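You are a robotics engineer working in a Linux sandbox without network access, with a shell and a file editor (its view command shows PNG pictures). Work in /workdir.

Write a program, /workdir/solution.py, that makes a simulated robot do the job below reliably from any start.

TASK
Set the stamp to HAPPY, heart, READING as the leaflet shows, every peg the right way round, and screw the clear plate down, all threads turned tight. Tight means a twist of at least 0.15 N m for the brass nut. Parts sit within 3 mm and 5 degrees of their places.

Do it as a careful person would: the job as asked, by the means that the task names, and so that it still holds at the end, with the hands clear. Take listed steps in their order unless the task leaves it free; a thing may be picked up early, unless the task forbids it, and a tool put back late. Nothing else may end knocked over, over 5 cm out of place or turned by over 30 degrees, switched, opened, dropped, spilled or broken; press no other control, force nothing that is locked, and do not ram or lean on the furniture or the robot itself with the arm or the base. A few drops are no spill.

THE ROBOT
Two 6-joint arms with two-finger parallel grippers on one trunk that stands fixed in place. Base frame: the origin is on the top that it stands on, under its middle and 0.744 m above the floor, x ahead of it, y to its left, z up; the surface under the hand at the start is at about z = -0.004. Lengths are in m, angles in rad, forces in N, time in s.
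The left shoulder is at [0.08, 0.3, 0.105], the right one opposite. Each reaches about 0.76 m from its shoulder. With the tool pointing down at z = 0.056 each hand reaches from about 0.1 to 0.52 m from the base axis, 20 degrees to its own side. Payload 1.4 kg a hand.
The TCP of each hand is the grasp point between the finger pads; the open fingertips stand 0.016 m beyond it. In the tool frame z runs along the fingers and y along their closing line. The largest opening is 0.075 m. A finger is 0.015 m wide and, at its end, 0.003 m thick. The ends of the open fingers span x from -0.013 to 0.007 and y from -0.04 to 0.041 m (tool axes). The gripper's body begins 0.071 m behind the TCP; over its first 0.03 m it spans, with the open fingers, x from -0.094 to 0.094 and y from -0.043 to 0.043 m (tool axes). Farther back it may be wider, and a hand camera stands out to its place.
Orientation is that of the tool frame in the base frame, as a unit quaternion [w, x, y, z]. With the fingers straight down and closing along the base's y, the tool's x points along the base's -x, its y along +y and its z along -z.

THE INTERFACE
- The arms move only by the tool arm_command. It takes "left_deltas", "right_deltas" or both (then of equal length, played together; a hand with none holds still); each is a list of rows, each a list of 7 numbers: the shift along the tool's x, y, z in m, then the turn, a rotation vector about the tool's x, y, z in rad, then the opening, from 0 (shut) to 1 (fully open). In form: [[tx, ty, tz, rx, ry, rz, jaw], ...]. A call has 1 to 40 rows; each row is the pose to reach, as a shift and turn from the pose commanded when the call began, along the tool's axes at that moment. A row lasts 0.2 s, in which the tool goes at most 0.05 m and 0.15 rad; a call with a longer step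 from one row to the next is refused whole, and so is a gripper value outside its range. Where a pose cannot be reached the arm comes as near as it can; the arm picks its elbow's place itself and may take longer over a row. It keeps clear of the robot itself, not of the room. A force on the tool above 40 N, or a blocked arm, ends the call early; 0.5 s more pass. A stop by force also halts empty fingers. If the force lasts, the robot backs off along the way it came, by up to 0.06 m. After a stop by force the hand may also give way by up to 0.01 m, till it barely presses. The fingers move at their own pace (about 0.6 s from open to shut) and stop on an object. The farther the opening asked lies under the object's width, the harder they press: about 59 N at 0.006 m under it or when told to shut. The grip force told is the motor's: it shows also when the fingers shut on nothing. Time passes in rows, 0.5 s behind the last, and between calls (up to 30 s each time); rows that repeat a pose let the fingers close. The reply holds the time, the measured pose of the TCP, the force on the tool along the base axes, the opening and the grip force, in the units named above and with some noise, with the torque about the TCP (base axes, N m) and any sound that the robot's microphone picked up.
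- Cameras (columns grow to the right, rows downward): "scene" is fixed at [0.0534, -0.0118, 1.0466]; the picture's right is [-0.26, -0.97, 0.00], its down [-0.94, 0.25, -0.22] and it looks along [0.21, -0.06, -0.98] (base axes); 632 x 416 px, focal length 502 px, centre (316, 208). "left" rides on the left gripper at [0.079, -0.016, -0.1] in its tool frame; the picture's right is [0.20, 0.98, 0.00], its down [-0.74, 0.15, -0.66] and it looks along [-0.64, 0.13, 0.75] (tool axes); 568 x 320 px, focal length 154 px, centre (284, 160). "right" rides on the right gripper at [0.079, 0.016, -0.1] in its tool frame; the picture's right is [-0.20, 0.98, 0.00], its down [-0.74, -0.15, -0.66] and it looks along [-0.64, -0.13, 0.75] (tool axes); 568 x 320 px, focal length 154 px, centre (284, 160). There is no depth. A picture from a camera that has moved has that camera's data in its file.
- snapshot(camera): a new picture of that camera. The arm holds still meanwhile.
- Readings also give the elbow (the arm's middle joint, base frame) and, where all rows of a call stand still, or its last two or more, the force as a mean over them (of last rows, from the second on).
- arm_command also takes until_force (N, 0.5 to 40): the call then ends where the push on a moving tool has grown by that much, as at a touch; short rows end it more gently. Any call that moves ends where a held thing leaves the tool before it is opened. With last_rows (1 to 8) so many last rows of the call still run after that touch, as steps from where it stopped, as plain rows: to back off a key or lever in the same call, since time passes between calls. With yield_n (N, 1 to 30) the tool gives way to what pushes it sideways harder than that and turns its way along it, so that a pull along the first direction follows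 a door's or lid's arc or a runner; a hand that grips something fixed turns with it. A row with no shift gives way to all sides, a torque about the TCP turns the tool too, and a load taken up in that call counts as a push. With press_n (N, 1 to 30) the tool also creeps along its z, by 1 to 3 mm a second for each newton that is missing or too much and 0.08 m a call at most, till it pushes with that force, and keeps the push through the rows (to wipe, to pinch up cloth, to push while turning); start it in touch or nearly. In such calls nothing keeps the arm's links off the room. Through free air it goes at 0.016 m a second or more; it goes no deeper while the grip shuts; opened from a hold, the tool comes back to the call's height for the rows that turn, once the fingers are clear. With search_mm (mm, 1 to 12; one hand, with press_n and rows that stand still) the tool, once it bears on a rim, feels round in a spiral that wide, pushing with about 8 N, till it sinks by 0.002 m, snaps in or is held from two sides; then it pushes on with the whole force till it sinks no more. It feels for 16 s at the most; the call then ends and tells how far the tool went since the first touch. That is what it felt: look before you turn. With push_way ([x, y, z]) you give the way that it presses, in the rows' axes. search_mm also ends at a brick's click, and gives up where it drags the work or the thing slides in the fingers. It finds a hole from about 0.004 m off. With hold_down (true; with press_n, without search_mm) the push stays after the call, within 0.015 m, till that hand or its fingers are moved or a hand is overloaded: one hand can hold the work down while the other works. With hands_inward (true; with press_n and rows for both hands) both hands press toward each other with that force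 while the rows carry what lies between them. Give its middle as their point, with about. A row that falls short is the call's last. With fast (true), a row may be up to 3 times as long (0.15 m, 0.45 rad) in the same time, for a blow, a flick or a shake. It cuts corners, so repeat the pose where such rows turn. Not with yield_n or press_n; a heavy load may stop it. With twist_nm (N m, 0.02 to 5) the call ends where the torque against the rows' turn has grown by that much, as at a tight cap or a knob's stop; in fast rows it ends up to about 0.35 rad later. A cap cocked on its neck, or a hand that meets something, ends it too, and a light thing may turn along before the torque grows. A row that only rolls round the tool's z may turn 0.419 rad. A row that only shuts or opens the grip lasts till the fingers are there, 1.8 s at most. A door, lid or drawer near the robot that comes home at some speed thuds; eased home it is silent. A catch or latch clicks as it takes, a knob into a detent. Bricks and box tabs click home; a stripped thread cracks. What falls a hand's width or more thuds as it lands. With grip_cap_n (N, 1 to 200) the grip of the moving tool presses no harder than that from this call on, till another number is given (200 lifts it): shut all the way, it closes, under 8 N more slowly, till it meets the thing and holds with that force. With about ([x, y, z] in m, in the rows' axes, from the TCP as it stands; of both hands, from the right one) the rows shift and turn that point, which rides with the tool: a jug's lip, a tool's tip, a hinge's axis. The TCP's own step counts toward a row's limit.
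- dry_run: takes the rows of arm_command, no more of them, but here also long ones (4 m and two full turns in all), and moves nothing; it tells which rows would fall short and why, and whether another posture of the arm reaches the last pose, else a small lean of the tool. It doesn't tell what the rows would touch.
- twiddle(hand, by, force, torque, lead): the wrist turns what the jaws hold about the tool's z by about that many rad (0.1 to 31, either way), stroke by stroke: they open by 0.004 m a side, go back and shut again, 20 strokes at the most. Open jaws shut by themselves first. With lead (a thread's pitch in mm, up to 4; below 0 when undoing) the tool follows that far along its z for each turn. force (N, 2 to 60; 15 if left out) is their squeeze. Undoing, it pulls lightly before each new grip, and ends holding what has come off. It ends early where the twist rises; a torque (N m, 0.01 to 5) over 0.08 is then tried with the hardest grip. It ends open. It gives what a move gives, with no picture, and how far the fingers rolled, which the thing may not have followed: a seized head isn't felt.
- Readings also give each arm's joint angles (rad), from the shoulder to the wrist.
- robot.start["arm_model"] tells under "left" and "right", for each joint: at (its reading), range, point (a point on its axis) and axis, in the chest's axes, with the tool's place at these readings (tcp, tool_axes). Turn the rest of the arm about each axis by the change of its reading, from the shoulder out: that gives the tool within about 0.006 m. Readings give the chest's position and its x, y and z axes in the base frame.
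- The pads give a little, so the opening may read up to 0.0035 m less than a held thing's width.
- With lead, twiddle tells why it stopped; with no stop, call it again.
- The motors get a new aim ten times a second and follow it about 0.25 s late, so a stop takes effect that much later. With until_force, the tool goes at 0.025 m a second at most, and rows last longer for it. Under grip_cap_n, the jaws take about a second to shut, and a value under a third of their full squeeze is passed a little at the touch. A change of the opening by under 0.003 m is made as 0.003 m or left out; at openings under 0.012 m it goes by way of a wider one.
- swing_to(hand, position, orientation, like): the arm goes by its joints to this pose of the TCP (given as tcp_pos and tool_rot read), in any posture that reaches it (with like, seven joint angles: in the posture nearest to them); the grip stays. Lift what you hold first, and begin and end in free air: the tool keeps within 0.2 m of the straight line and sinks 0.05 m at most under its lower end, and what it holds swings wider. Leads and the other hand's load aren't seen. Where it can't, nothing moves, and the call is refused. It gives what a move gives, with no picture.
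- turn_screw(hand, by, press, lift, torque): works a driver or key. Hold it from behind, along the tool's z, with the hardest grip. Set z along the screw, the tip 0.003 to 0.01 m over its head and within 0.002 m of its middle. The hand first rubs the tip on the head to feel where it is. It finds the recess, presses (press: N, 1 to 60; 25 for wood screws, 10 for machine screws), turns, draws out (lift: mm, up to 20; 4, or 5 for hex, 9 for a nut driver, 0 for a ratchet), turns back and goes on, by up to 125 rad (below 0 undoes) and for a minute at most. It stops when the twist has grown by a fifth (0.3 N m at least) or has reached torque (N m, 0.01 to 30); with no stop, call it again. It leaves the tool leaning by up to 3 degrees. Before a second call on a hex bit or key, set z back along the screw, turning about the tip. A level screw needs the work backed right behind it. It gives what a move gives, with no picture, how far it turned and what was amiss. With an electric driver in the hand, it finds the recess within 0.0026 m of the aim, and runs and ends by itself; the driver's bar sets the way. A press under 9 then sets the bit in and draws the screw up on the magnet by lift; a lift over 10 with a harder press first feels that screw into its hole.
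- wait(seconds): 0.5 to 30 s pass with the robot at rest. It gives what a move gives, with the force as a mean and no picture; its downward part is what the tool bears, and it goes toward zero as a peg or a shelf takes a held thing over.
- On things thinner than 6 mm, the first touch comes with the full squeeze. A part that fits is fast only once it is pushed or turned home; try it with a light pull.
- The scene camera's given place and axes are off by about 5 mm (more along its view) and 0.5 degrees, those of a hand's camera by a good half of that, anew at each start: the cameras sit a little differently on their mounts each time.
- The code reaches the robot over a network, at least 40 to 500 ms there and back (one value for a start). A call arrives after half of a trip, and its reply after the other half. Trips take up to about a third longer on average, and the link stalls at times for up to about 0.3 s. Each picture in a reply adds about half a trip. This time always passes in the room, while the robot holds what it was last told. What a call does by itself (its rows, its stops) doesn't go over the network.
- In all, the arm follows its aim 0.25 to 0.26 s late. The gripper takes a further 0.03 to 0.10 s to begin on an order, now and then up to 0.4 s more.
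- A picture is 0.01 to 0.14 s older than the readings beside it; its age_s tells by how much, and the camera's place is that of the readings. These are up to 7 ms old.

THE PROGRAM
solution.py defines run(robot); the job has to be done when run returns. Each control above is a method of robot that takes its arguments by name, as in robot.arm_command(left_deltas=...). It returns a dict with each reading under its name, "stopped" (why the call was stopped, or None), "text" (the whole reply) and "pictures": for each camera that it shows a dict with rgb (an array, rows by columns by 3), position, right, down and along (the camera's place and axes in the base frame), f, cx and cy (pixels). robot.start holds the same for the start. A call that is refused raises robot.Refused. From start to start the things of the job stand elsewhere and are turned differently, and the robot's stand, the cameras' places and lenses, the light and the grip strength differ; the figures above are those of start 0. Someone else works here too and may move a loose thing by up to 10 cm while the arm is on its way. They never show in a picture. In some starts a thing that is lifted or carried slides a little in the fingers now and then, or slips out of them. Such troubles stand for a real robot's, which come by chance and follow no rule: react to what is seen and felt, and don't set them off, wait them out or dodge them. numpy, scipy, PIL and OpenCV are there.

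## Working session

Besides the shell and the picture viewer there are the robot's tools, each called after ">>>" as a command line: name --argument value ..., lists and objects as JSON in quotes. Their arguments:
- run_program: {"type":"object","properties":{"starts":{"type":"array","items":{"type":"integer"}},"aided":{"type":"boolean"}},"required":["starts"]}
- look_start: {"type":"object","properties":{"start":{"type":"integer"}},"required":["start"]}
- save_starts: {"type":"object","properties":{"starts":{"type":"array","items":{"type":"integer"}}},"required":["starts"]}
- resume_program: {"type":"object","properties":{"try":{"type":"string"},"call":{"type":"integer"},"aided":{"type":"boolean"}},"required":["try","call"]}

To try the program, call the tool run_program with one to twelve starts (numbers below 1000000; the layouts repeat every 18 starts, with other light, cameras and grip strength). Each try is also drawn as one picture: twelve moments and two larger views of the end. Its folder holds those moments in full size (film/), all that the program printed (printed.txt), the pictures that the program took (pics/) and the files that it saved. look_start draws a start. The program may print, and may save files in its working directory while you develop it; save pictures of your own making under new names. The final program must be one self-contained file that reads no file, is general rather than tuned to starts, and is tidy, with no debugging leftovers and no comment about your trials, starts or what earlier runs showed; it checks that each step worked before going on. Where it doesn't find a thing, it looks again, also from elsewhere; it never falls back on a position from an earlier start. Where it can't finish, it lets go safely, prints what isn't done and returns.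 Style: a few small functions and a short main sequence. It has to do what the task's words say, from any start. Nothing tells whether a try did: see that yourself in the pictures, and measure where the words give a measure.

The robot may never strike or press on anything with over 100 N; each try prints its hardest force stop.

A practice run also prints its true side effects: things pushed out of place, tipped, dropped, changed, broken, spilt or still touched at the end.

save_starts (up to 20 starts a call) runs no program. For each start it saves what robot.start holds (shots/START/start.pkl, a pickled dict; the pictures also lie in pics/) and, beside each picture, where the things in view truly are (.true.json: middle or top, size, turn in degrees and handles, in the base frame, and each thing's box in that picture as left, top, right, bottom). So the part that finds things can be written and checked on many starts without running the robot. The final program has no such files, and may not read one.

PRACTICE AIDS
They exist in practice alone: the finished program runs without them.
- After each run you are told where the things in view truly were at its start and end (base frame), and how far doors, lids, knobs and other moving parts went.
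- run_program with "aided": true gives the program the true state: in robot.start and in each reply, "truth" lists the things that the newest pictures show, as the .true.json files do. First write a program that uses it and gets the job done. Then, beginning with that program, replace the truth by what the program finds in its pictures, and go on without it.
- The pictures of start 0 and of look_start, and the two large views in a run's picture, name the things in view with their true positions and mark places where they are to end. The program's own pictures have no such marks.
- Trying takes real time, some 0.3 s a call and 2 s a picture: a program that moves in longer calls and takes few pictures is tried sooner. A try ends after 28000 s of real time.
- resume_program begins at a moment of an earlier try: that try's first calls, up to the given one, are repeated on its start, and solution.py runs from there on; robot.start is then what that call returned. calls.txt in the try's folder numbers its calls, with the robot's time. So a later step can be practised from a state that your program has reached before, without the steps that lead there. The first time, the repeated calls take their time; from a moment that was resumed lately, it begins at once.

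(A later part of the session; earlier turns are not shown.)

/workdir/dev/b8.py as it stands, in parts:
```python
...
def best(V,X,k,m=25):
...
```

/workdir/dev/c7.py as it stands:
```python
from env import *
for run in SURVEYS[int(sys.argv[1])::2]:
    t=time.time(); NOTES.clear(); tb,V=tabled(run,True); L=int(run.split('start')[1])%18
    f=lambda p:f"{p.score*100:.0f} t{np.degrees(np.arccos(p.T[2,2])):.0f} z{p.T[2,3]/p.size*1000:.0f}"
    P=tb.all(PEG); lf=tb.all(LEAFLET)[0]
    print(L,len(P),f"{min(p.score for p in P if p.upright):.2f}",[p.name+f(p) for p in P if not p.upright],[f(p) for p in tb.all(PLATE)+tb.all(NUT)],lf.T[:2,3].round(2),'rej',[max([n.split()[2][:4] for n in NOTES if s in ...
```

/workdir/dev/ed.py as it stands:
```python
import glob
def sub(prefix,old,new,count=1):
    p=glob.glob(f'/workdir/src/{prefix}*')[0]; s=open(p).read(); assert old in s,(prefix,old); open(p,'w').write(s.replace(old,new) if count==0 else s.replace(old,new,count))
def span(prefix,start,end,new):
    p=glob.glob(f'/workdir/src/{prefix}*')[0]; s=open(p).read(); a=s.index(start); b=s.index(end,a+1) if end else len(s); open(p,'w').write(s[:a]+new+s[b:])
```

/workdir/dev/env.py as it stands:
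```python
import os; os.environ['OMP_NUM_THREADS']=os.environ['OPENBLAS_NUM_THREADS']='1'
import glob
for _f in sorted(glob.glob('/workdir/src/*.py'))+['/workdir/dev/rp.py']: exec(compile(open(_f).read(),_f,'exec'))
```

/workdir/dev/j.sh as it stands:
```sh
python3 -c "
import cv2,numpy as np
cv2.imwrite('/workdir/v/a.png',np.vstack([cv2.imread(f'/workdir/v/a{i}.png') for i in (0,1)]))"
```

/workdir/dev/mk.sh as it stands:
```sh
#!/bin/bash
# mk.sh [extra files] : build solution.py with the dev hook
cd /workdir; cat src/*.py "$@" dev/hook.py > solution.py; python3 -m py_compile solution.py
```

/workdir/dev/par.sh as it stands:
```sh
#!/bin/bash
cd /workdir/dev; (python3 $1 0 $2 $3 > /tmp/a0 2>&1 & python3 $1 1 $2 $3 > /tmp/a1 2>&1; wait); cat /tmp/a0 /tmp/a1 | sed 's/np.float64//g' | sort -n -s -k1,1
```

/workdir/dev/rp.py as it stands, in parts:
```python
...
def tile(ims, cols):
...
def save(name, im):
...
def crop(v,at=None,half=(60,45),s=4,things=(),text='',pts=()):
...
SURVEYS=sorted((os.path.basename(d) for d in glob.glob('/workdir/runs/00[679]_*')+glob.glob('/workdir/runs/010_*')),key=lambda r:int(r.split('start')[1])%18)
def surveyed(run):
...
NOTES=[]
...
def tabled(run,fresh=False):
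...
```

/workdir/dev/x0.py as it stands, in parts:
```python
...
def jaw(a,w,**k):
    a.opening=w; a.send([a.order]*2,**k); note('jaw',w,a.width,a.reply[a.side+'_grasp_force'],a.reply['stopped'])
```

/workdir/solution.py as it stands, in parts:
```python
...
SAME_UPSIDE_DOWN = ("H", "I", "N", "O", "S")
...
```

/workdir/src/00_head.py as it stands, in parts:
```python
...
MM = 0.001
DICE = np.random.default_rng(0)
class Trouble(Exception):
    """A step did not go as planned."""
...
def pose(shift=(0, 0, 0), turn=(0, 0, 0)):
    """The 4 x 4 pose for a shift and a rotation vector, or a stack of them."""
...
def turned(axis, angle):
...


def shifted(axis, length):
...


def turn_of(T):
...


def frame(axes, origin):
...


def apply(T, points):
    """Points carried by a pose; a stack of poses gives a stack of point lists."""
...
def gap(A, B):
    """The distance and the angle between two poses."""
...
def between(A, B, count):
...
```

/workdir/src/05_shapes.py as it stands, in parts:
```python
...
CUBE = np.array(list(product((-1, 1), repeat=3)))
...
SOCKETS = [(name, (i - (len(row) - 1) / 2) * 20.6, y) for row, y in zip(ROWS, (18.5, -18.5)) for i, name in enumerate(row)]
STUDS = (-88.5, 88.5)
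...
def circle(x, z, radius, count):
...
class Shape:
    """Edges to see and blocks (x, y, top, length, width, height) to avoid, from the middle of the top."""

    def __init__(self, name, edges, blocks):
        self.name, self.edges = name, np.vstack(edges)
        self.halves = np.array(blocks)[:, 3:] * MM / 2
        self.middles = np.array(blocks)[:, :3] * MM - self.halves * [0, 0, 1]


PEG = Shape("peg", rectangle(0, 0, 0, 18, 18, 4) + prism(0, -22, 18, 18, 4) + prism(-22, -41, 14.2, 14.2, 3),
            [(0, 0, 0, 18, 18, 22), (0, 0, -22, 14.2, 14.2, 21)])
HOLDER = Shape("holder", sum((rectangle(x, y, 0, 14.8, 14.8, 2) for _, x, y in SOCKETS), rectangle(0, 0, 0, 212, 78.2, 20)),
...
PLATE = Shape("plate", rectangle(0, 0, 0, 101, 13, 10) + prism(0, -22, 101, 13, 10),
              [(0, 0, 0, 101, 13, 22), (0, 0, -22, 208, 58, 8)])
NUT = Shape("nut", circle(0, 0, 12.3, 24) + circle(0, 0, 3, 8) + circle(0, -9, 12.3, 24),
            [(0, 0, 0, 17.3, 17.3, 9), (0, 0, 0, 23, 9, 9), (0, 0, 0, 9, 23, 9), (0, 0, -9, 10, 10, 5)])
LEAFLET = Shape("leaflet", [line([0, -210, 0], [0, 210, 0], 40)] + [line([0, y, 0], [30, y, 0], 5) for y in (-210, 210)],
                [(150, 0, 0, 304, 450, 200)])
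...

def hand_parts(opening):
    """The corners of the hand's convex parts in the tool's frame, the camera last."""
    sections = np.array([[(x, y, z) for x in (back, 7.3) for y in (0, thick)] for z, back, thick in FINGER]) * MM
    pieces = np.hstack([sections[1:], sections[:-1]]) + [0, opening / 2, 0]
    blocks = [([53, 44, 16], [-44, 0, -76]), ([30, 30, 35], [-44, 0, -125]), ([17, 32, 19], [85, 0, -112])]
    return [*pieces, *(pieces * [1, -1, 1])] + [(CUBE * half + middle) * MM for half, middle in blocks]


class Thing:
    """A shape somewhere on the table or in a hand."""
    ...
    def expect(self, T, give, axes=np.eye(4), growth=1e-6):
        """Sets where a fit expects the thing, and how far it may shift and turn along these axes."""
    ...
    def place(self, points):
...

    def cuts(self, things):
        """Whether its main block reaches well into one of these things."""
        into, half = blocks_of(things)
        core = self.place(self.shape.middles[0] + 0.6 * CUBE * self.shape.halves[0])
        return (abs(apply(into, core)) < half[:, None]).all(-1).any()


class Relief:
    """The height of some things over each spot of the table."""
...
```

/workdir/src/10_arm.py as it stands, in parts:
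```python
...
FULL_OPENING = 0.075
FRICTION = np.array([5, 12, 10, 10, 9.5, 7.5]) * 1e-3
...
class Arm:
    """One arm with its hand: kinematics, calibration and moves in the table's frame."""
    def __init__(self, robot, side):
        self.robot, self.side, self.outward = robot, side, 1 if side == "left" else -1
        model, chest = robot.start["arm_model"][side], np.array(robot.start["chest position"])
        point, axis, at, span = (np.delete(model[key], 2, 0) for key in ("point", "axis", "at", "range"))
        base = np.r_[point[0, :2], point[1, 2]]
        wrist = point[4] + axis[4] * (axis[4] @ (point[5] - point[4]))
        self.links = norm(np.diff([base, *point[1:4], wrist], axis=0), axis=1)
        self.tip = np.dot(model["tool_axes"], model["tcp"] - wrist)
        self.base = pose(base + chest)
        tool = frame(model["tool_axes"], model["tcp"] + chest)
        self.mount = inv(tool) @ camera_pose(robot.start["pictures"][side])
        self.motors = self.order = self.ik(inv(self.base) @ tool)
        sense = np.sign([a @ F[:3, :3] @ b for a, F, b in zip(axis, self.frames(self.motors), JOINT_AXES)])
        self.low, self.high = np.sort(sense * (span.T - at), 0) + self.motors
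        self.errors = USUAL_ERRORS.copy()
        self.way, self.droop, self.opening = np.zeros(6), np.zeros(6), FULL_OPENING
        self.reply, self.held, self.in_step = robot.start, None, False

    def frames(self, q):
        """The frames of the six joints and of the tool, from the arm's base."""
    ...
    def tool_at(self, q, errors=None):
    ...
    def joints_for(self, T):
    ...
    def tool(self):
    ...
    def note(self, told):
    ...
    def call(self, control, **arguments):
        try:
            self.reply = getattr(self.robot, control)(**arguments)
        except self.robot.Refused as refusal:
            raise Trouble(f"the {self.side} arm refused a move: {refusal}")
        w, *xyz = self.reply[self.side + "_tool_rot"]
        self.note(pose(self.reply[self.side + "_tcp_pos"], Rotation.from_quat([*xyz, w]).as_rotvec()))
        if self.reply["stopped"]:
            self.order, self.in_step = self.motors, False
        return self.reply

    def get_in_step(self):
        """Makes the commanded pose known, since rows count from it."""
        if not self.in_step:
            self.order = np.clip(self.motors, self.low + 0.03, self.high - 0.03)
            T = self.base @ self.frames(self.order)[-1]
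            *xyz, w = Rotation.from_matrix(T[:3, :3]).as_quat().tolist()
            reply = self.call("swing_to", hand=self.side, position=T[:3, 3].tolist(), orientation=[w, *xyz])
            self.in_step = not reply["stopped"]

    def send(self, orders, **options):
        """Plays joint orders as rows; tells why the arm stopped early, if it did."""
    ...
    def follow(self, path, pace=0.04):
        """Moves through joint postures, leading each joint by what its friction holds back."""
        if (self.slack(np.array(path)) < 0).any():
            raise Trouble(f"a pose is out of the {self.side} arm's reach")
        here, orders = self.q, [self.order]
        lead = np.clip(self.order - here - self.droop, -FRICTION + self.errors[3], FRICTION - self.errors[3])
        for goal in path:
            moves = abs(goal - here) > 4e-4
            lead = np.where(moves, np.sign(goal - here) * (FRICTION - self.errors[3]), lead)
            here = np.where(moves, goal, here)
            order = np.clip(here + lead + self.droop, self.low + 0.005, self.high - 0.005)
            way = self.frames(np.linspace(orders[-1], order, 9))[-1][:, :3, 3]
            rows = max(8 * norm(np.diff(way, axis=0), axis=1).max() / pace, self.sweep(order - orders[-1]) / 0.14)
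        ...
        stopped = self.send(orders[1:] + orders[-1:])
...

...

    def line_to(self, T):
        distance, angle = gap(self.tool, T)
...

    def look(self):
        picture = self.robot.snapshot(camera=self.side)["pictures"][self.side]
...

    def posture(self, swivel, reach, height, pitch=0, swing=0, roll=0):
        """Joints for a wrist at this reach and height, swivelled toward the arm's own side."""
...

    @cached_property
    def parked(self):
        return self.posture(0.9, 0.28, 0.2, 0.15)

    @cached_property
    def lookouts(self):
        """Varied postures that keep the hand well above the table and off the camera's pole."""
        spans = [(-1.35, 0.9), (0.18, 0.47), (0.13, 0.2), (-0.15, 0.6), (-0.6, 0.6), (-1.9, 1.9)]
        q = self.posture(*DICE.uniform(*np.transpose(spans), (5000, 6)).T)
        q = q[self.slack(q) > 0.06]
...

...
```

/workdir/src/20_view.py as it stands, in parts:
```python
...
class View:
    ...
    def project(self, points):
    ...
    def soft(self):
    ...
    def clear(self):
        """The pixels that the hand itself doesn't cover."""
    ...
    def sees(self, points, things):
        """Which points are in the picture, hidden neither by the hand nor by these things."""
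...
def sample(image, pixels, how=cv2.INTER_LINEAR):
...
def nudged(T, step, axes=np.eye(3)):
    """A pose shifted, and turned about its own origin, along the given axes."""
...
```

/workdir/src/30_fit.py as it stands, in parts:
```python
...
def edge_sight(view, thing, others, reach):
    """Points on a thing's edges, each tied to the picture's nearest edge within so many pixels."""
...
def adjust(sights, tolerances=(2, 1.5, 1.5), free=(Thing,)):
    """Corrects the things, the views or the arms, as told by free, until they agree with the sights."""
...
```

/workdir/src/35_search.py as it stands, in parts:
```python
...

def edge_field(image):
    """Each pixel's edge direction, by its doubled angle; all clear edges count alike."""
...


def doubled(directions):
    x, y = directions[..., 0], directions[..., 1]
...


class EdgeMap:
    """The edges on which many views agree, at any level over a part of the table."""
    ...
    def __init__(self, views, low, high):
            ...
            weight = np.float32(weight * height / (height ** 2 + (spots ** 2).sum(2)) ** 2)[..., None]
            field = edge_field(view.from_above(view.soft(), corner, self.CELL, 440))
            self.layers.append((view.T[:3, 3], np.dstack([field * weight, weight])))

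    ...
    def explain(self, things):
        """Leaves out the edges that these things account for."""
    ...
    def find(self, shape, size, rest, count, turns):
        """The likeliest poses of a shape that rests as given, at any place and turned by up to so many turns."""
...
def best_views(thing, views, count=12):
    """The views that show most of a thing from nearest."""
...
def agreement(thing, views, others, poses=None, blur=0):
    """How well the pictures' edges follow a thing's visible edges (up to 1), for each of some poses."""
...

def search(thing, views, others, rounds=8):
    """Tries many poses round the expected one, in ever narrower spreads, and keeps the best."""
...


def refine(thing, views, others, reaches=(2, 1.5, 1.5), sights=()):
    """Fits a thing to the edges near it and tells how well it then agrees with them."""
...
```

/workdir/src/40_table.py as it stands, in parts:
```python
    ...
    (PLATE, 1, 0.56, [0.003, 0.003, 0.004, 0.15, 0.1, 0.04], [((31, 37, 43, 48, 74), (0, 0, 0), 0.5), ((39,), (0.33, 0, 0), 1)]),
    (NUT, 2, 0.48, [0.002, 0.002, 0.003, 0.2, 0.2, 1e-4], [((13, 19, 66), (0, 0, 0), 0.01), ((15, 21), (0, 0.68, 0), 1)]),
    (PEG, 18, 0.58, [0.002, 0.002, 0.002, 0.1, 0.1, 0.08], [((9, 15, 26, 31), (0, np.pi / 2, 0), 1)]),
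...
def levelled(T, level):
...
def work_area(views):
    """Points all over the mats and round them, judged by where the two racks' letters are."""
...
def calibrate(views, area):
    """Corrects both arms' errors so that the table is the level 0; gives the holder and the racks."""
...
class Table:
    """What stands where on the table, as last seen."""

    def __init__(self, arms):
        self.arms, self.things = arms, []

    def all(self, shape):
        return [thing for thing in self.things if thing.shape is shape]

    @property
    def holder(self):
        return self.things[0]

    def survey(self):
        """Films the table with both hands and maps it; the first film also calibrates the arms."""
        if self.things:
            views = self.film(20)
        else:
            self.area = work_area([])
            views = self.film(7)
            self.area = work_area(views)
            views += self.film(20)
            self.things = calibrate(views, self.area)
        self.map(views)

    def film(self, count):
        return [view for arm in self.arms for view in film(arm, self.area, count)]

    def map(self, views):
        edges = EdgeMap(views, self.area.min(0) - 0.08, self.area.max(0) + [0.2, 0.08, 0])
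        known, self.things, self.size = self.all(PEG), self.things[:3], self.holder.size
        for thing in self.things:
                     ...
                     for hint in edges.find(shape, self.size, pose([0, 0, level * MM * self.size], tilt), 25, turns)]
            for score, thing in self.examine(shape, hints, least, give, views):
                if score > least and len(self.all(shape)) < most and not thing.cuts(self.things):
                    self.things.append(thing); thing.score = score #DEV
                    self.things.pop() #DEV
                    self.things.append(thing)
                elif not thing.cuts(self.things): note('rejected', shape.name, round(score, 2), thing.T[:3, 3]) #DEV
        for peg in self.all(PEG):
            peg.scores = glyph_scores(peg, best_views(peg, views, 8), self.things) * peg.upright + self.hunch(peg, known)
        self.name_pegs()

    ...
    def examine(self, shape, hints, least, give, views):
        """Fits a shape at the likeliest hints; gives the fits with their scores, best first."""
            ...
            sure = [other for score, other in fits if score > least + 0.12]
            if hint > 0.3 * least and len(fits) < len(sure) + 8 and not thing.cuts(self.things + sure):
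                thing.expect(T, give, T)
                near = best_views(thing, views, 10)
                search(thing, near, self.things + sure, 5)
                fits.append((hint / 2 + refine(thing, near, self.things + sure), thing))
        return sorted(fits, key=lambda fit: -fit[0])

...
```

```bash
cd /workdir/dev; cat > c2.py <<'EOF'
from env import *
ims=[]
for run,at,h,sh in [('009_start35',[0.505,-0.168,0.013],(24,18),NUT)]:
    tb,V=tabled(run,True); print([n for n in NOTES if 'nut' in n]); t=Thing(sh,pose(at,[0,0.7,0]),tb.size); W=best_views(t,V,10); best=[]
    for k in range(5):
        u=Thing(sh,t.T,t.size); u.expect(t.T,[.004,.004,.004,.3,.3,1e-4]); search(u,W,tb.things[:4],12); best.append((refine(u,W,tb.things[:4]),u))
    a,t=max(best,key=lambda b:b[0]); tilt=np.arccos(t.T[2,2])
    E=EdgeMap(V,tb.area.min(0)-0.08,tb.area.max(0)+[.2,.08,0]); E.explain([o for o in tb.things if o.shape is not sh])
    H=E.find(sh,t.size,pose([0,0,t.T[2,3]],[0,tilt*(sh is NUT),0]),40,1)
    print(run,[round(float(b[0]),2) for b in best],t.T[:3,3]/[1,1,t.size],t.T[:3,2],np.degrees(tilt),[(i,round(float(s),2)) for i,(s,T) in enumerate(H) if gap(T,t.T)[0]<0.01],H[0][0],H[5][0])
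    ims+=[crop(v,t.middle,h,120/h[0],[t],f'{agreement(t,[v],[])[0]:.2f}') for v in (W*3)[:12]]
save('a',tile(ims,6))
EOF
python3 c2.py
```

```text
['rejected nut 0.47 [0.1312 0.5352 0.0103]', 'rejected nut 0.45 [0.1362 0.5313 0.0145]', 'rejected nut 0.44 [0.1433 0.529  0.01  ]', 'rejected nut 0.43 [0.1431 0.5328 0.0225]', 'rejected nut 0.41 [0.1338 0.5358 0.0113]', 'rejected nut 0.38 [ 0.5046 -0.168   0.0132]', 'rejected nut 0.38 [0.1187 0.548  0.0191]', 'rejected nut 0.24 [0.1698 0.5105 0.0542]']
009_start35 [0.26, 0.26, 0.26, 0.26, 0.26] [ 0.5048 -0.1683  0.0143] [0.6391 0.06   0.7668] 39.93607287111705 [(4, 0.21)] 0.34071505 0.18791756
```

View /workdir/v/a.png

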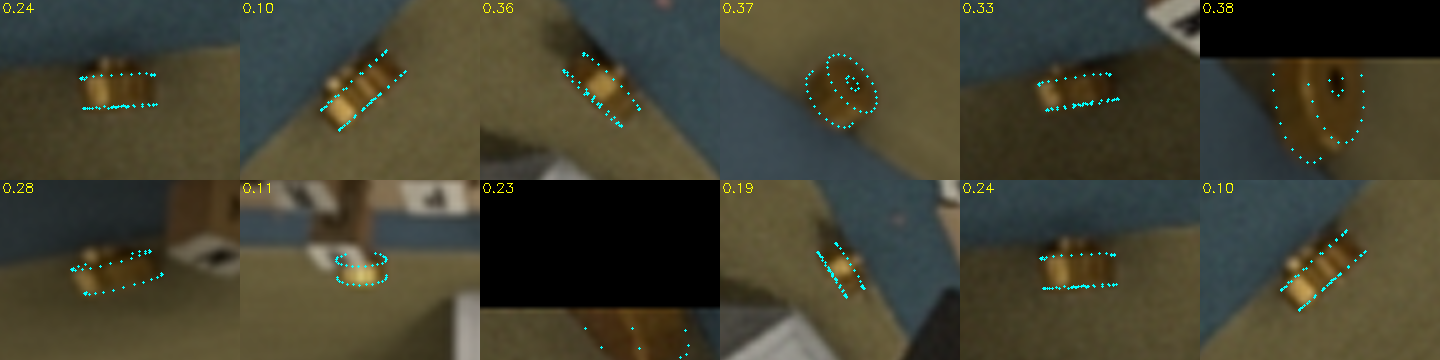

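```bash
cd /workdir/dev; cat > c2.py <<'EOF'
from env import *
for run in SURVEYS:
    arms,V,area,fx,lp=surveyed(run); o=[]
    for v in V[20],V[45]:
        s=v.soft(); e=sum((cv2.Sobel(s,cv2.CV_32F,*k,scale=0.125)**2).sum(2) for k in((1,0),(0,1)))[v.clear]
        o.append(f'{np.percentile(e,35):.1f}/{np.percentile(e,97):.0f}/{s[v.clear].mean():.0f}')
    print(*o,end=' | ')
EOF
python3 c2.py
```

```text
3.0/1202/135 1.6/1901/126 | 1.9/1331/92 3.2/1418/101 | 3.5/691/106 7.2/2824/133 | 4.7/2406/123 3.1/2800/100 | 0.7/976/88 5.7/1931/118 | 3.0/3671/111 3.4/1663/106 | 6.2/1878/103 3.4/995/118 | 3.1/1221/120 3.5/3480/106 | 1.4/1190/105 5.9/4051/115 | 6.0/1570/106 6.3/3275/135 | 1.1/2692/107 5.4/1540/125 | 5.1/1216/102 1.3/1783/89 | 0.8/1091/125 1.7/1840/114 | 1.9/2486/136 5.1/2029/133 | 2.4/1875/104 1.6/2656/123 | 0.8/2304/105 2.4/1256/75 | 1.9/534/93 1.3/1211/107 | 0.7/1117/103 3.2/1081/95 | 
```

```bash
cd /workdir/dev; python3 - <<'EOF'
from ed import *
span('35','def edge_field','def doubled','''def slopes_of(image):
    gx, gy = (cv2.Sobel(image, cv2.CV_32F, *order, scale=0.125) for order in ((1, 0), (0, 1)))
    return [cv2.transform(a * b, np.ones((1, 3))) for a, b in ((gx, gx), (gx, gy), (gy, gy))]


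def edge_field(image, grain):
    """Each pixel's edge direction, by its doubled angle; all edges well above the grain count alike."""
    xx, xy, yy = slopes_of(image)
    return np.dstack([yy - xx, -2 * xy]) / (xx + yy + 6 * grain + 6)[..., None]


''')
sub('35','corner, self.CELL, 440))\n            self.layers','corner, self.CELL, 440), view.grain)\n            self.layers')
sub('20','''    @cached_property
    def field(self):
        return edge_field(self.soft())
''','''    @cached_property
    def grain(self):
        xx, _, yy = slopes_of(self.soft())
        return np.percentile((xx + yy)[self.clear], 35)

    @cached_property
    def field(self):
        return edge_field(self.soft(), self.grain)
''')
sub('40','''            if hint > 0.3 * least and len(fits) < len(sure) + 8 and not thing.cuts(self.things + sure):
''','''            tries = sum(norm(other.middle - thing.middle) < 0.025 for _, other in fits if other not in sure)
            if hint > 0.25 * least and len(fits) < len(sure) + 10 and tries < 3 and not thing.cuts(self.things + sure):
''')
sub('40','self.things + sure, 5)','self.things + sure, 1 if hint > 0.6 else 8)')
sub('40','(NUT, 2, 0.48','(NUT, 2, 0.58')
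span('40','''                    self.things.append(thing); thing''','''        for peg in self.all(PEG):
            peg.scores''','''                    self.things.append(thing)
                    thing.score = score #DEV
            if len(self.all(shape)) < most and rests is not SOUGHT[0][-1]:
                self.doubts += [thing.middle for _, thing in fits if not thing.cuts(self.things)]
            for score, thing in fits: #DEV
                if not thing.cuts(self.things): note('rejected', shape.name, round(score, 2), thing.T[:3, 3]); break #DEV
''')
sub('40','''            for score, thing in self.examine(shape, hints, least, give, views):
''','''            fits = self.examine(shape, hints, least, give, views)
            for score, thing in fits:
''')
sub('40','known, self.things, self.size = self.all(PEG), self.things[:3], self.holder.size','known, self.things, self.size, self.doubts = self.all(PEG), self.things[:3], self.holder.size, []')
span('40','''        if self.things:
            views''','    def map','''        if self.things:
            views = self.film(self.area, 20)
        else:
            views = self.film(work_area([]), 7)
            self.area = work_area(views)
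            views += self.film(self.area, 20)
            self.things = calibrate(views, self.area)
        self.map(views)
        if self.doubts:
            self.map(views + self.film(np.array(self.doubts), 9))

    def film(self, targets, count):
        return [view for arm in self.arms for view in film(arm, targets, count)]

''')
EOF
./par.sh c7.py | tr -d "'" | cut -c1-170 | sed 's/ t9[0-9] z[0-9]//g; s/\[ *0\.[0-9]* *-\?0\.[0-9 ]*\] rej//'
```

```text
0 18 0.85 [E94, A93] [102 t1 z48, 91 t2 z19, 65 t36 z15]  [0.48, 0.43, 0.5] 36
1 18 0.88 [E89] [90 t2 z36, 102 t2 z20, 86 t4 z19]  [0.42, 0.38, 0.52] 33
2 18 0.77 [] [92 t1 z48, 79 t4 z19, 69 t37 z15]  [0.39, 0.44, 0.4] 37
3 18 0.90 [I94] [88 t6 z39, 99 t2 z20, 83 t1 z20]  [0.46, 0.52, 0.53] 34
4 18 0.85 [] [82 t2 z34, 84 t2 z20, 82 t3 z20]  [0.46, 0.39, 0.43] 35
5 18 0.78 [] [102 t1 z48, 100 t1 z20, 93 t4 z20]  [0.47, 0.44, 0.64] 33
6 18 0.77 [N83, E80, heart76] [92 t1 z48, 96 t3 z20, 78 t3 z18]  [0.51, 0.48, 0.44] 35
7 18 0.90 [E85, N79, H79] [105 t0 z48, 103 t3 z20, 86 t39 z15]  [0.41, 0.43, 0.42] 34
8 18 0.93 [G92] [89 t6 z47, 101 t2 z19, 98 t2 z19]  [0.44, 0.45, 0.56] 35
9 18 0.82 [G100] [85 t20 z40, 100 t3 z20, 89 t3 z20]  [0.53, 0.42, 0.53] 35
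10 18 0.74 [] [97 t0 z48, 92 t4 z19, 88 t3 z18]  [0.44, 0.48, 0.28] 35
11 18 0.81 [N75] [68 t25 z37, 99 t2 z20, 77 t4 z20]  [0.44, 0.45, 0.47] 33
12 18 0.75 [] [88 t6 z33, 99 t3 z20, 84 t3 z13]  [0.44, 0.46, 0.55] 37
13 18 0.86 [G87, N73] [89 t3 z48, 96 t1 z19, 82 t3 z19]  [0.46, 0.51, 0.63] 32
14 18 0.93 [P101] [99 t3 z48, 103 t3 z20, 99 t2 z19]  [0.45, 0.43, 0.47] 35
15 18 0.88 [] [98 t0 z48, 83 t2 z20, 67 t35 z15]  [0.5, 0.47, 0.55] 34
16 18 0.84 [N94] [86 t8 z44, 97 t4 z20, 94 t2 z20]  [0.46, 0.41, 0.73] 35
17 18 0.84 [] [89 t12 z44, 92 t5 z20]  [0.5, 0.52, 0.56] 32
```

```bash
cd /workdir/dev; cat > c2.py <<'EOF'
from env import *
ims=[]
for run in [SURVEYS[i] for i in (16,13,5,8,12,15,3,9)][int(sys.argv[1])::2]:
    tb,V=tabled(run); E=EdgeMap(V,tb.area.min(0)-0.08,tb.area.max(0)+[.2,.08,0]); E.explain(tb.things); sh,most,least,give,rests=SOUGHT[2]
    hints=[h for levels,tilt,turns in rests for lv in levels for h in E.find(sh,tb.size,pose([0,0,lv*MM*tb.size],tilt),25,turns)]
    s,t=tb.examine(sh,hints,least,give,V)[0]; print(run,round(s,2),t.T[:3,3])
    ims+=[crop(v,t.middle,(40,30),2,[t],f'{s:.2f}') for v in (best_views(t,V)*2)[:2]]
save('a'+sys.argv[1],tile(ims,8))
EOF
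./par.sh c2.py; sh j.sh
```

```text
006_start8 0.55 [0.4042 0.5198 0.0216]
007_start12 0.54 [ 0.2097 -0.4258  0.    ]
009_start34 0.53 [0.3136 0.5405 0.0126]
009_start23 0.64 [ 0.1133 -0.2011  0.0091]
009_start21 0.54 [0.2113 0.4638 0.0123]
009_start31 0.62 [0.492  0.0696 0.0126]
009_start27 0.56 [0.2542 0.5097 0.0125]
010_start33 0.55 [0.3499 0.5746 0.0161]
```

View /workdir/v/a.png

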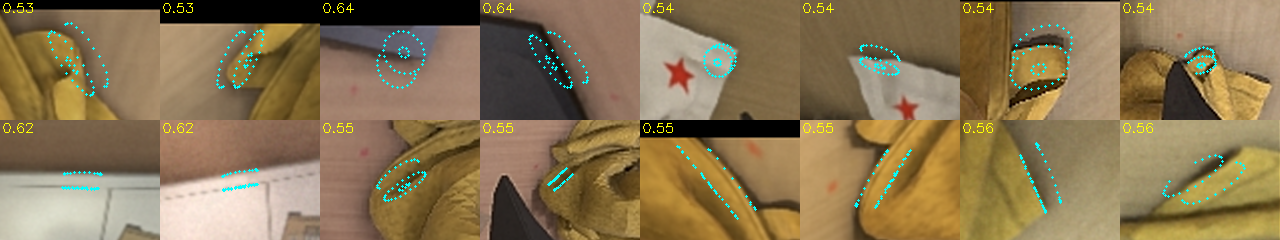

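```bash
cd /workdir/dev; python3 - <<'EOF'
from ed import *
sub('35','def search(','''def hole_darkness(nut, views):
    """How much darker a nut's hole looks than the brass round it, from 0 to 1."""
    points = nut.place(np.vstack([[0, 0, -0.5 * MM], circle(0, 0, 7.5, 8)[0][:, :3]]))
    rays = [view.T[:3, 3] - points[0] for view in views]
    shades = [sample(view.rgb, view.project(points)[None])[0].sum(1) + 1
              for view, ray in zip(views, rays) if ray @ nut.T[:3, 2] > 0.45 * norm(ray)]
    return np.clip(2 - 2 * np.median([shade[0] / shade[1:].min() for shade in shades] or 1), 0, 1)


def search(''')
sub('40','''                fits.append((hint / 2 + refine(thing, near, self.things + sure), thing))
''','''                score = hint / 2 + refine(thing, near, self.things + sure)
                fits.append((score + (0.35 * hole_darkness(thing, near) if shape is NUT else 0), thing))
''')
sub('40','(NUT, 2, 0.58','(NUT, 2, 0.8')
EOF
./par.sh c7.py | tr -d "'" | cut -c1-170 | sed 's/ t9[0-9] z[0-9]//g; s/\[ *0\.[0-9]* *-\?0\.[0-9 ]*\] rej//; s/ 18 [^]]*\]//'
```

```text
0 [102 t1 z48, 126 t2 z19, 100 t36 z15]  [0.5, 0.43, 0.7] 38
1 [90 t2 z36, 137 t2 z20, 116 t4 z19]  [0.42, 0.38, 0.43] 34
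2 [92 t1 z48, 104 t37 z15, 101 t4 z19]  [0.38, 0.43, 0.4] 35
3 [88 t6 z39, 135 t2 z20, 118 t1 z20]  [0.46, 0.52, 0.69] 34
4 [82 t3 z34, 119 t2 z20, 117 t4 z20]  [0.46, 0.4, 0.42] 34
5 [102 t1 z48, 128 t4 z20, 117 t25 z22]  [0.48, 0.44, ] 32
6 [92 t1 z48, 128 t3 z20, 91 t3 z18]  [0.51, 0.48, 0.44] 37
7 [105 t0 z48, 138 t4 z20, 121 t39 z15]  [0.47, 0.39, 0.42] 35
8 [89 t6 z47, 136 t2 z19, 133 t2 z19]  [0.44, 0.48, 0.64] 35
9 [85 t20 z40, 135 t3 z20, 124 t3 z20]  [0.52, 0.39, 0.53] 37
10 [97 t1 z48, 124 t4 z19, 116 t3 z18]  [0.44, 0.49, ] 34
11 [67 t26 z37, 134 t2 z20, 112 t4 z20]  [0.42, 0.45, 0.44] 35
12 [88 t6 z33, 134 t3 z20, 117 t3 z13]  [0.44, 0.46, 0.45] 37
13 [90 t3 z48, 131 t1 z19, 105 t3 z19]  [0.46, 0.52, 0.37] 31
14 [99 t2 z48, 139 t3 z20, 135 t2 z19]  [0.46, 0.42, 0.63] 37
15 [98 t0 z48, 114 t2 z20, 102 t35 z15]  [0.49, 0.46, 0.55] 37
16 [86 t8 z44, 132 t4 z20, 129 t2 z20]  [0.45, 0.41, 0.61] 35
17 [89 t12 z44, 127 t5 z20]  [0.5, 0.47, 0.79] 35
```

```bash
cd /workdir/dev; python3 - <<'EOF'
from ed import *
sub('40','1 if hint > 0.6 else 8)','2 if give[3] < 0.05 else 10)')
sub('10','''        self.way, self.droop, self.opening = np.zeros(6), np.zeros(6), FULL_OPENING
        self.reply, self.held, self.in_step = robot.start, None, False
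''','''        self.way, self.lead, self.goal, self.opening = np.zeros(6), np.zeros(6), self.motors, FULL_OPENING
        self.reply, self.in_step = robot.start, False
''')
sub('10','''        if self.reply["stopped"]:
            self.order, self.in_step = self.motors, False
''','''        if self.reply["stopped"]:
            self.in_step = False
''')
sub('10','self.order = np.clip(self.motors, self.low + 0.03','self.goal = self.order = np.clip(self.motors, self.low + 0.03')
span('10','        here, orders = self.q','            way = self.frames','''        self.get_in_step()
        orders = [self.order]
        for goal in path:
            self.lead = np.clip(self.lead + 4 * (goal - self.goal), -FRICTION, FRICTION)
            self.goal, order = goal, np.clip(goal + self.lead, self.low + 0.005, self.high - 0.005)
''')
span('10','    def line_to','    def look','''    def grip(self, opening, force=200):
        self.opening = opening
        self.send([self.order] * 2, grip_cap_n=force)

''')
sub('05','''    def __init__(self, name, edges, blocks):
        self.name, self.edges = name, np.vstack(edges)
''','''    def __init__(self, name, edges, blocks, width=0, depth=0, sides=2):
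        self.name, self.edges = name, np.vstack(edges)
        self.width, self.depth, self.sides = width * MM, depth * MM, sides
''')
sub('05','''to avoid, from the middle of the top."""''','''to avoid, from the middle of the top.

    A part is pinched across its width, at a depth under its top, from one of its sides.
    """''')
sub('05','14.2, 14.2, 21)])','14.2, 14.2, 21)], width=18, depth=10, sides=4)')
sub('05','208, 58, 8)])','208, 58, 8)], width=13, depth=11)')
sub('05','10, 10, 5)])','10, 10, 5)],\n            width=24.5, depth=4, sides=24)')
sub('05','def hand_parts','''def wires(corners, count):
    """Points along the twelve edges of a six-sided body."""
    return np.vstack([np.linspace(corners[i], corners[i + bit], count) for bit in (1, 2, 4) for i in range(8) if not i & bit])


def hand_parts''')
sub('05','''    def cuts(''','''    @property
    def hull(self):
        """Points all over its blocks, in its own frame."""
        return self.size * np.vstack([wires(middle + CUBE * half, 3 + int(half.max() / 0.01))
                                      for middle, half in zip(self.shape.middles, self.shape.halves)])

    def cuts(''')
sub('40','''        self.arms, self.things = arms, []
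''','''        self.arms, self.things = arms, []
        feet = [(*arm.base[:2, 3] / MM, top, *sides, top) for arm in arms for top, *sides in ((25, 140, 220), (500, 110, 110))]
        self.trunk = Thing(Shape("trunk", [[]], feet + [(0, 0, 900, 90, 90, 900), (20, 0, 30, 130, 130, 30)]), np.eye(4))
''')
sub('40','''    def survey(''','''    def relief(self, without=None):
        return Relief([self.trunk] + [thing for thing in self.things if thing is not without])

    def survey(''')
EOF
cat > ../src/45_plan.py <<'EOF'
# ---------------------------------------------------------------- planning

HOVER = 0.04
PINCH = np.array([0.6, 0, 9.8]) * MM


@lru_cache
def hand_points(opening):
    return np.unique(np.vstack([wires(part, 5) for part in hand_parts(opening)]).round(4), axis=0)


@lru_cache
def grasps_of(shape):
    """Tool poses in a part's frame, each with a cost for its awkwardness."""
    tilts = np.radians(np.arange(-120, 121, 15) if shape is PEG else [-40, -25, -12, 0, 12, 25] + [40] * (shape is NUT))
    side, tilt, back = np.transpose(list(product(range(shape.sides), tilts, (0, 4 * MM))))
    grasps = shifted("z", -shape.depth) @ turned("z", side * 2 * np.pi / shape.sides) @ turned("y", np.pi + tilt)
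    return grasps @ pose(-PINCH) @ shifted("z", -back), 0.1 * abs(tilt) + 40 * back


def opening_for(thing):
    return round(thing.size * thing.shape.width + 11 * MM, 3)


def stance_costs(arm, tools, opening, relief):
    """How awkward each tool pose is; endless where it can't be reached from above without touching something."""
    slack = np.minimum(*(arm.slack(arm.joints_for(shifted("z", rise) @ tools)) for rise in (0, HOVER)))
    costs = np.where(slack > 0.05, 3 * np.maximum(0.25 - slack, 0) + 1 + tools[:, 2, 2], np.inf)
    outline, reached = hand_points(opening), np.flatnonzero(slack > 0.05)
    for some in np.array_split(reached, len(reached) // 500 + 1):
        tips, body = (apply(tools[some], outline[(outline[:, 2] > -16 * MM) == front]) for front in (True, False))
        tight, crowded, blocked = ((points[..., 2] < relief.at(points, within) + over * MM).any(1)
                                   for points, within, over in ((tips, 2, 1), (tips, 6, 1), (body, 8, 5)))
        costs[some] += np.where(tight | blocked, np.inf, 0.3 * crowded)
    return costs


def free_places(table, thing, relief):
    """Poses in which a part can be set down on flat, open ground between the racks' outer edges."""
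    rests = [np.eye(4)] if thing.upright or thing.shape is not PEG else [np.eye(4), nearest_lying(thing.T)]
    places, middle = [], table.area.mean(0)
    for rest, _ in product(rests, range(900)):
        spot = middle + (DICE.choice(table.area) - middle) * [0.9, 0.7, 0] + DICE.uniform(-0.03, 0.03, 3)
        T = pose(spot * [1, 1, 0], [0, 0, DICE.uniform(-np.pi, np.pi)]) @ rest
        hull = apply(T, thing.hull)
        rim = hull + 10 * MM * np.sign(hull - hull.mean(0))
        level = relief.at(rim, 20 if thing.shape is PEG else 10).max()
        if level < min(relief.at(rim).min() + 1.5 * MM, 10 * MM):
            places.append(shifted("z", level - hull[:, 2].min()) @ T)
    return places


def nearest_lying(T):
    return max(turned("y", np.pi / 2) @ turned("z", np.arange(4) * np.pi / 2), key=lambda rest: rest[2, :3] @ T[2, :3])


def next_move(table, thing, goals):
    """The arm, grasp and place for the first leg of a part's best way to a goal, and whether it is the last leg.

    Without goals, any place where the part stands upright will do.
    """
    relief, (grasps, awkward) = table.relief(without=thing), grasps_of(thing.shape)
    for stops in [], None:
        places = np.array([thing.T, *goals, *(free_places(table, thing, relief) if stops is None else stops)])
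        tools = places[:, None] @ grasps
        steep, costs = tools[..., 2, 2] < -0.45, np.full((len(places), len(table.arms), len(grasps)), np.inf)
        for k, arm in enumerate(table.arms):
            costs[:, k][steep] = stance_costs(arm, tools[steep], opening_for(thing), relief)
        costs += awkward + DICE.uniform(0, 0.01 + 0.3 * table.setbacks, costs.shape[1:])
        number = np.arange(len(places))
        final = (number > 0) & (number <= len(goals) if len(goals) else places[:, 2, 2] > 0.9)
        costs[final] += 4 * bool(len(goals)) * (1 + grasps[:, 2, 2])
        rest = np.where(final, 0, np.inf)[:, None, None]
        for _ in range(3):
            rest[1:] = np.minimum(rest, 1 + (costs + (costs + rest).min(0)).min((1, 2), keepdims=True))[1:]
        total = costs[0] + costs + rest
        place, k, grasp = np.unravel_index(total.argmin(), total.shape)
        if total.min() < (np.inf if stops is None else 1):
            note('plan', thing.name, table.arms[k].side, 'cost', round(total.min(), 2), 'tilt', np.degrees(np.arcsin(grasps[grasp, 2, 0])).round(), final[place]) #DEV
            return table.arms[k], grasps[grasp], places[place], final[place]
    raise Trouble(f"no hand can bring the {thing.name} to its place")


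def route(arm, end, points, relief):
    """Joint postures that lead to the end with these points of the hand well clear of everything."""
    def clearance(path):
        spots = apply(arm.tool_at(np.vstack([np.linspace(a, b, 30) for a, b in zip(path, path[1:])])), points)
        return (spots[..., 2] - relief.at(spots, 16)).min() if arm.slack(np.array(path)).min() > 0 else -9

    def tucked(q):
        return arm.posture(q[0] * arm.outward, 0.3, 0.2, 0.15, 0, q[5])

    paths = []
    for via, lift in product((False, True), (0.03, 0.05, 0.07, 0.1, 0.13)):
        ends = [q - np.eye(6)[1] * min(lift / norm(arm.frames(q)[-1][:2, 3]), 0.5) * (arm.tool_at(q)[2, 3] < 0.14)
                for q in (arm.goal, end)]
        paths.append([ends[0], *map(tucked, ends * via), ends[1]])
        if clearance(paths[-1]) > 0.025:
            return [*paths[-1], end]
    note('tight route', max(map(clearance, paths))) #DEV
    return [*max(paths, key=clearance), end]


EOF
python3 - <<'EOF'
from ed import *
sub('40','self.arms, self.things = arms, []','self.arms, self.things, self.setbacks = arms, [], 0')
sub('40','''    def survey(''','''    def seats(self, x, y, top, ways):
        """The poses of a part whose top is at this point of the holder, in mm, in so many equal ways."""
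        return self.holder.T @ pose(np.array([x, y, top]) * MM * self.size) @ turned("z", np.arange(ways) * 2 * np.pi / ways)

    def survey(''')
EOF
cat > c8.py <<'EOF'
from env import *
for run in SURVEYS[int(sys.argv[1])::2]:
    t0=time.time(); NOTES.clear(); tb,V=tabled(run); L=int(run.split('start')[1])%18; out=''
    def bring(t,goals):
        global out
        out+=' '+t.name[:2]+':'
        for i in range(4):
            try: arm,g,T,last=next_move(tb,t,goals)
            except Trouble: out+='X'; t.T=goals[0] if len(goals) else t.T; return
            out+=arm.side[0]+NOTES[-1].split()[-2].replace('-0.0','').replace('.0','').lstrip('0')
            for X,pts in (t.T,hand_points(0.03)),(T,np.vstack([hand_points(0.03),apply(inv(g),t.hull)])):
                q=arm.joints_for(shifted('z',HOVER)@X@g); n=len(NOTES); route(arm,q,pts,tb.relief(t)); arm.goal=q
                if len(NOTES)>n: out+=f'!{float(NOTES[-1].split()[-1])*1000:.0f}'
            t.T=T
            if last: return
    for a in tb.arms: a.goal=a.parked
    for p in tb.all(PEG):
        if not p.upright: bring(p,[])
    P=tb.all(PEG)
    for n,x,y in SOCKETS:
        p=next(p for p in P if p.name==n); P.remove(p); bring(p,tb.seats(x,y,22,1+(n in SAME_UPSIDE_DOWN)))
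    bring(tb.all(PLATE)[0],tb.seats(0,0,52,2))
    for p,x in zip(tb.all(NUT),STUDS): bring(p,tb.seats(x,0,58,24))
    print(L,out,round(time.time()-t0))
EOF
./par.sh c8.py
```

```text
0  E:l45 A:l-90l-90r45 H:X A:l P:r-15r P:r Y:rl he:r-15 R:r E:l A:r-30 D:l I:l15!-296!-296r N:r-15 G:l15 pl:l12 nu:r-12 nu:r-25 10
1  E:l-90l45 H:l A:l P:r P:r Y:r he:r15 R:r-15 E:r15 A:l D:l I:l N:r G:l pl:l-12 nu:r12 nu:r 6
2  H:r-30 A:lr P:rr P:r-15r Y:r he:r R:r-30 E:r-30 A:lr-15 D:lr I:r N:r G:l-15 pl:l!-298!-298r-12 nu:r-25 nu:r 10
3  I:X H:l!-299!-299 A:l-15 P:r P:r Y:r he:r-15 R:r E:l-15 A:l-15 D:l-15 I:X N:r-15 G:l-30 pl:l-25 nu:r nu:r-12 6
4  H:l15 A:l P:r P:r Y:r he:X R:r-30 E:l A:l D:l I:l N:r G:l pl:l nu:r12!-323!-323 nu:r 5
5  H:l!-327!-327r!-656!-656 A:l P:r P:r Y:r he:r15 R:r-30 E:l-15 A:l D:l I:l N:r G:lr pl:l-12 nu:r-12 nu:r-12 6
6  N:r75r45!13 E:r90r45 he:r90r45 H:r A:r P:r-15r P:r-30r!-304!-300 Y:rr he:r R:r-15r15 E:rr-15 A:r D:r I:r N:r G:r pl:r-12 nu:r-12 nu:r12 14
7  E:X N:r-90l45 H:l-90r45!-768 H:r!-294 A:l P:r P:r Y:r he:rl-15 R:r15 E:X A:l-15 D:l-15 I:l-15 N:l-15 G:l-15 pl:l12 nu:r nu:r-12 11
8  G:l90l45!-405 H:l-15 A:l-15 P:r-15 P:r-15 Y:l he:r-15 R:r-30 E:l-15 A:l D:l I:l-15 N:r-15 G:ll pl:l-12 nu:r!-326l12 nu:r12!-326 12
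9  G:l-90r45 H:l A:l P:r P:r Y:r-15 he:X R:r E:l A:l D:l I:l15 N:r-15 G:l-30 pl:l-12 nu:r!-320!-320 nu:r-25 11
10  H:l15 A:l P:r P:r Y:r he:r-15 R:r E:lr A:lr!-654!-654 D:lr I:r-15 N:r-15 G:lr-30 pl:l12 nu:r!-257 nu:r!-257 7
11  N:r-90l45 H:l A:l P:l-30 P:r-15 Y:rl-15 he:rl-15 R:r-15 E:l A:l-15 D:l-15 I:l-15 N:l-15 G:l-15l-15 pl:l-25 nu:r-12 nu:r25 17
12  H:l A:l P:r P:l-15 Y:l-15 he:l-15 R:r-15 E:l A:l D:l I:l N:r-15 G:l-30 pl:l-12 nu:r12 nu:r-25 4
13  G:r45 N:X H:l!-327!-327 A:l P:r P:r Y:r he:r R:r E:l A:l D:l-15 I:r-15 N:X G:r!-631!-632 pl:l-12 nu:r nu:r-12 7
14  P:l-90r45!-806 H:l!-310!-310 A:l-15 P:r!-722 P:r-15!-211!-211 Y:r!-631r-15!-644!-644 he:rr-15 R:l15 E:l-15 A:l D:l I:l!-339!-662r-15 N:r-15 G:l!-662 pl:l nu:r-12!18 nu:r-25 8
15  H:l A:l P:r P:r Y:r!-292!-292 he:r15 R:rl!22 E:l-15 A:l D:l I:l N:r G:l pl:l nu:r12 nu:r-25 7
16  N:r-90r45 H:l A:l P:r P:r Y:r he:r!-310!-310l R:l15 E:l-15 A:l D:l I:l N:l G:l pl:l-12 nu:r12 nu:X 12
17  H:l!18 A:l P:r-15 P:rl Y:r-15 he:r!-300!-300r R:r!11l E:l A:l D:l I:l N:r-15 G:lr pl:l-12 nu:r-25 7
```

```bash
cd /workdir/dev; sed -i 's/3 \* np.maximum(0.25 - slack, 0)/2 * np.maximum(0.15 - slack, 0)/' ../src/45_plan.py
cat > ../src/50_hand.py <<'EOF'
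# ---------------------------------------------------------------- handling parts

class Hand:
    """An arm at work on the table, corrected by what its camera sees."""

    def __init__(self, table, arm):
        self.table, self.arm, self.held = table, arm, None
        self.aim, self.bias, self.slop = None, np.zeros(6), np.zeros(6)

    def swing(self, end):
        points = hand_points(self.arm.opening)
        if self.held:
            points = np.vstack([points, apply(self.hold, self.held.hull)])
        self.arm.follow(route(self.arm, end, points, self.table.relief(without=self.held)), pace=0.025)
        self.aim, self.bias, self.slop = None, np.zeros(6), np.zeros(6)

    def travel(self, T):
        self.swing(self.arm.joints_for(T))
        self.aim = T

    def go(self, *poses, pace=0.008):
        """Moves the tool straight through these poses, allowing for the misses seen so far."""
        path = [self.arm.tool_at(self.arm.goal)]
        for self.aim in poses:
            T = nudged(self.aim, self.bias)
            distance, angle = gap(path[-1], T)
            path += list(between(path[-1], T, int(max(distance / 0.012, angle / 0.12)) + 1))
        self.arm.follow(self.arm.joints_for(np.array(path[1:])), pace)

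    def glance(self, learn=1):
        """Takes a picture, places it by the things that it shows, and learns how far the tool missed its aim."""
        view, things = self.arm.look(), self.table.things
        view.give, view.slop = np.repeat([2 * MM, 0.008], 3), self.slop.copy()
        view.place()
        near = [thing for thing in things if thing is not self.held and norm(thing.middle - view.tool[:3, 3]) < 0.22]
        for reach in 4, 2.5, 1.5:
            if self.held:
                self.held.T = view.tool @ self.hold
            adjust([edge_sight(view, thing, things, reach) for thing in near if thing.shape is not LEAFLET], (reach, 2), (View,))
        self.view, self.slop = view, view.slop
        self.miss = np.r_[(view.tool - self.aim)[:3, 3], turn_of(view.tool @ inv(self.aim))]
        self.bias = np.clip(self.bias - 0.9 * self.miss * learn, -np.repeat([0.025, 0.1], 3), np.repeat([0.025, 0.1], 3))
        note('miss', (self.miss * 1000).round(1), 'slop', (self.slop * 1000).round(1)) #DEV
        if self.held:
            self.see_held()
        KEEP.setdefault('views', {})[len(TAP.log)] = (view.T, view.tool, [(t.shape.name, t.T, t.size, t.name) for t in things], things.index(self.held) if self.held else None) #DEV

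    def see_held(self):
        """Finds how the part sits in the fingers, where it may have slid."""
        part, view = self.held, self.view
        if self.arm.width < 0.6 * part.size * part.shape.width:
            self.held = None
            raise Trouble(f"the {part.name} slipped out of the fingers")
        others, fits = [thing for thing in self.table.things if thing is not part], []
        for lead, give in (0.07, [0.4, 0.5, 0.3, 10, 20, 10]), (0, [4, 0.5, 4, 15, 150, 15]):
            trial = Thing(part.shape, view.tool @ self.hold, part.size)
            trial.expect(trial.T, np.array(give) / 1000, view.tool)
            search(trial, [view], others, 6)
            fits.append((lead + refine(trial, [view], others, (1.5, 1.2)), trial.T))
        score, part.T = max(fits, key=lambda fit: fit[0])
        D = inv(view.tool) @ part.T; note('  held', [round(float(f[0]), 2) for f in fits], ((D - self.hold)[:3, 3] * 1000).round(1), (turn_of(D @ inv(self.hold)) * 1000).round(), self.arm.width) #DEV
        self.hold = inv(view.tool) @ part.T

    def see(self, thing):
        """Follows a thing on the table in the last picture; it may have been moved."""
        for spread in 1, 4:
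            trial = Thing(thing.shape, thing.T, thing.size)
            trial.expect(thing.T, [spread * MM, spread * MM, 0.1 * MM, 0.001, 0.001, spread * 0.04])
            others = [other for other in self.table.things if other is not thing]
            if spread > 1:
                search(trial, [self.view], others)
            score = refine(trial, [self.view], others, (2, 1.5))
            note('  see', thing.name, round(score, 2), ((trial.T - thing.T)[:3, 3] * 1000).round(1)) #DEV
            if score > 0.3:
                thing.T = trial.T
                return
        raise Trouble(f"the {thing.name} is no longer where it was")

    def pick(self, part, grasp):
        self.arm.opening = opening_for(part)
        self.travel(shifted("z", HOVER) @ part.T @ grasp)
        for rises in [0.024], [0], [0.008, 0], [0.008, 0], None:
            self.glance()
            self.see(part)
            off = inv(self.view.tool) @ part.T @ grasp
            if not rises or norm(off[:3, 3]) < 2 * MM:
                break
            self.go(*shifted("z", rises) @ part.T @ grasp)
        self.arm.grip(0, 40)
        note('grip', self.arm.width, part.size * part.shape.width, self.arm.reply[self.arm.side + '_grasp_force']) #DEV
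        if abs(self.arm.width + 1.5 * MM - part.size * part.shape.width) > 3 * MM:
            raise Trouble(f"the fingers did not close on the {part.name}")
        self.held, self.hold = part, pose(off[:3, 3] * [1, 0, 1], turn_of(off) * [0, 1, 0]) @ inv(grasp)
        self.go(shifted("z", HOVER) @ self.aim)

    def carry(self, T, *rises, pace=0.008):
        """Moves the held part through these heights over a pose."""
        self.go(*shifted("z", rises) @ T @ inv(self.hold), pace=pace)

    def release(self):
        part, self.held = self.held, None
        self.arm.grip(opening_for(part))
        self.go(shifted("z", HOVER) @ self.aim)
        self.glance()

    def put(self, place):
        part = self.held
        self.travel(shifted("z", HOVER) @ place @ inv(self.hold))
        for rise in 10 * MM, -MM, -MM, -MM:
            self.glance()
            if part.T[2, 3] < place[2, 3] + MM:
                break
            self.carry(place, rise, pace=0.005)
        level = levelled(part.T @ inv(place) @ pose(place[:3, 3]), place[2, 3])
        part.T = level @ pose(-place[:3, 3]) @ place
        self.release()
        self.see(part)

    def insert(self, seat, rim):
        """Lowers the held part past a rim that lies so high over its seat, trying anew while it lands on that rim."""
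        part, holder = self.held, self.table.holder
        seat = inv(holder.T) @ seat
        self.travel(shifted("z", HOVER) @ holder.T @ seat @ inv(self.hold))
        for rises in [rim + 12 * MM], [rim + 4 * MM]:
            self.glance()
            self.see(holder)
            self.carry(holder.T @ seat, *rises, pace=0.004)
        self.glance()
        for attempt in range(14):
            self.carry(holder.T @ seat, rim + 4 * MM, rim - 6 * MM, pace=0.003)
            self.glance(learn=np.array([1, 1, 0, 0, 0, 1]))
            self.see(holder)
            off = inv(holder.T @ seat) @ part.T
            note('PECK', part.name, attempt, (apply(off, [0, 0, -0.043 * part.size]) * 1000).round(1)[:2], round((off[2, 3] - rim) * 1000, 1), np.degrees(turn_of(off)).round(1), self.arm.reply[self.arm.side + '_force']) #DEV
            if off[2, 3] < rim - 3 * MM:
                return holder.T @ seat
        raise Trouble(f"the {part.name} did not go in")


EOF
cat > ../src/60_job.py <<'EOF'
# ---------------------------------------------------------------- the job

def park(hands, but=None):
    for hand in hands:
        if hand is not but and hand.aim is not None:
            hand.swing(hand.arm.parked)


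def fetch(hands, part, seat=None):
    """Takes a part up so that it can reach its seat, setting it down on the way where a new grasp is needed."""
    table = hands[0].table
    for _ in range(5):
        arm, grasp, place, last = next_move(table, part, table.seats(*seat) if seat else [])
        hand = hands[table.arms.index(arm)]
        park(hands, but=hand)
        hand.pick(part, grasp)
        if last:
            return hand, place
        hand.put(place)
    raise Trouble(f"no grasp on the {part.name} would do")


def set_peg(hands, peg, x, y):
    hand, seat = fetch(hands, peg, (x, y, 22, 1 + (peg.name in SAME_UPSIDE_DOWN)))
    seat = hand.insert(seat, 21 * MM * peg.size)
    hand.carry(seat, 7 * MM, pace=0.004)
    peg.T = seat
    hand.release()
    hand.see(peg)


EOF
cat > x1.py <<'EOF'
def start(robot):
    table=Table([Arm(robot,s) for s in ("left","right")]); hands=[Hand(table,a) for a in table.arms]
    for a in table.arms: a.follow([a.parked])
    table.survey(); KEEP['errors']=[a.errors for a in table.arms]
    return table,hands
def run(robot):
    table,hands=start(robot)
    P=table.all(PEG)
    for n,x,y in SOCKETS:
        p=next(p for p in P if p.name==n); P.remove(p); set_peg(hands,p,x,y)
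EOF
./mk.sh dev/x1.py
```

```text
(no output)
```

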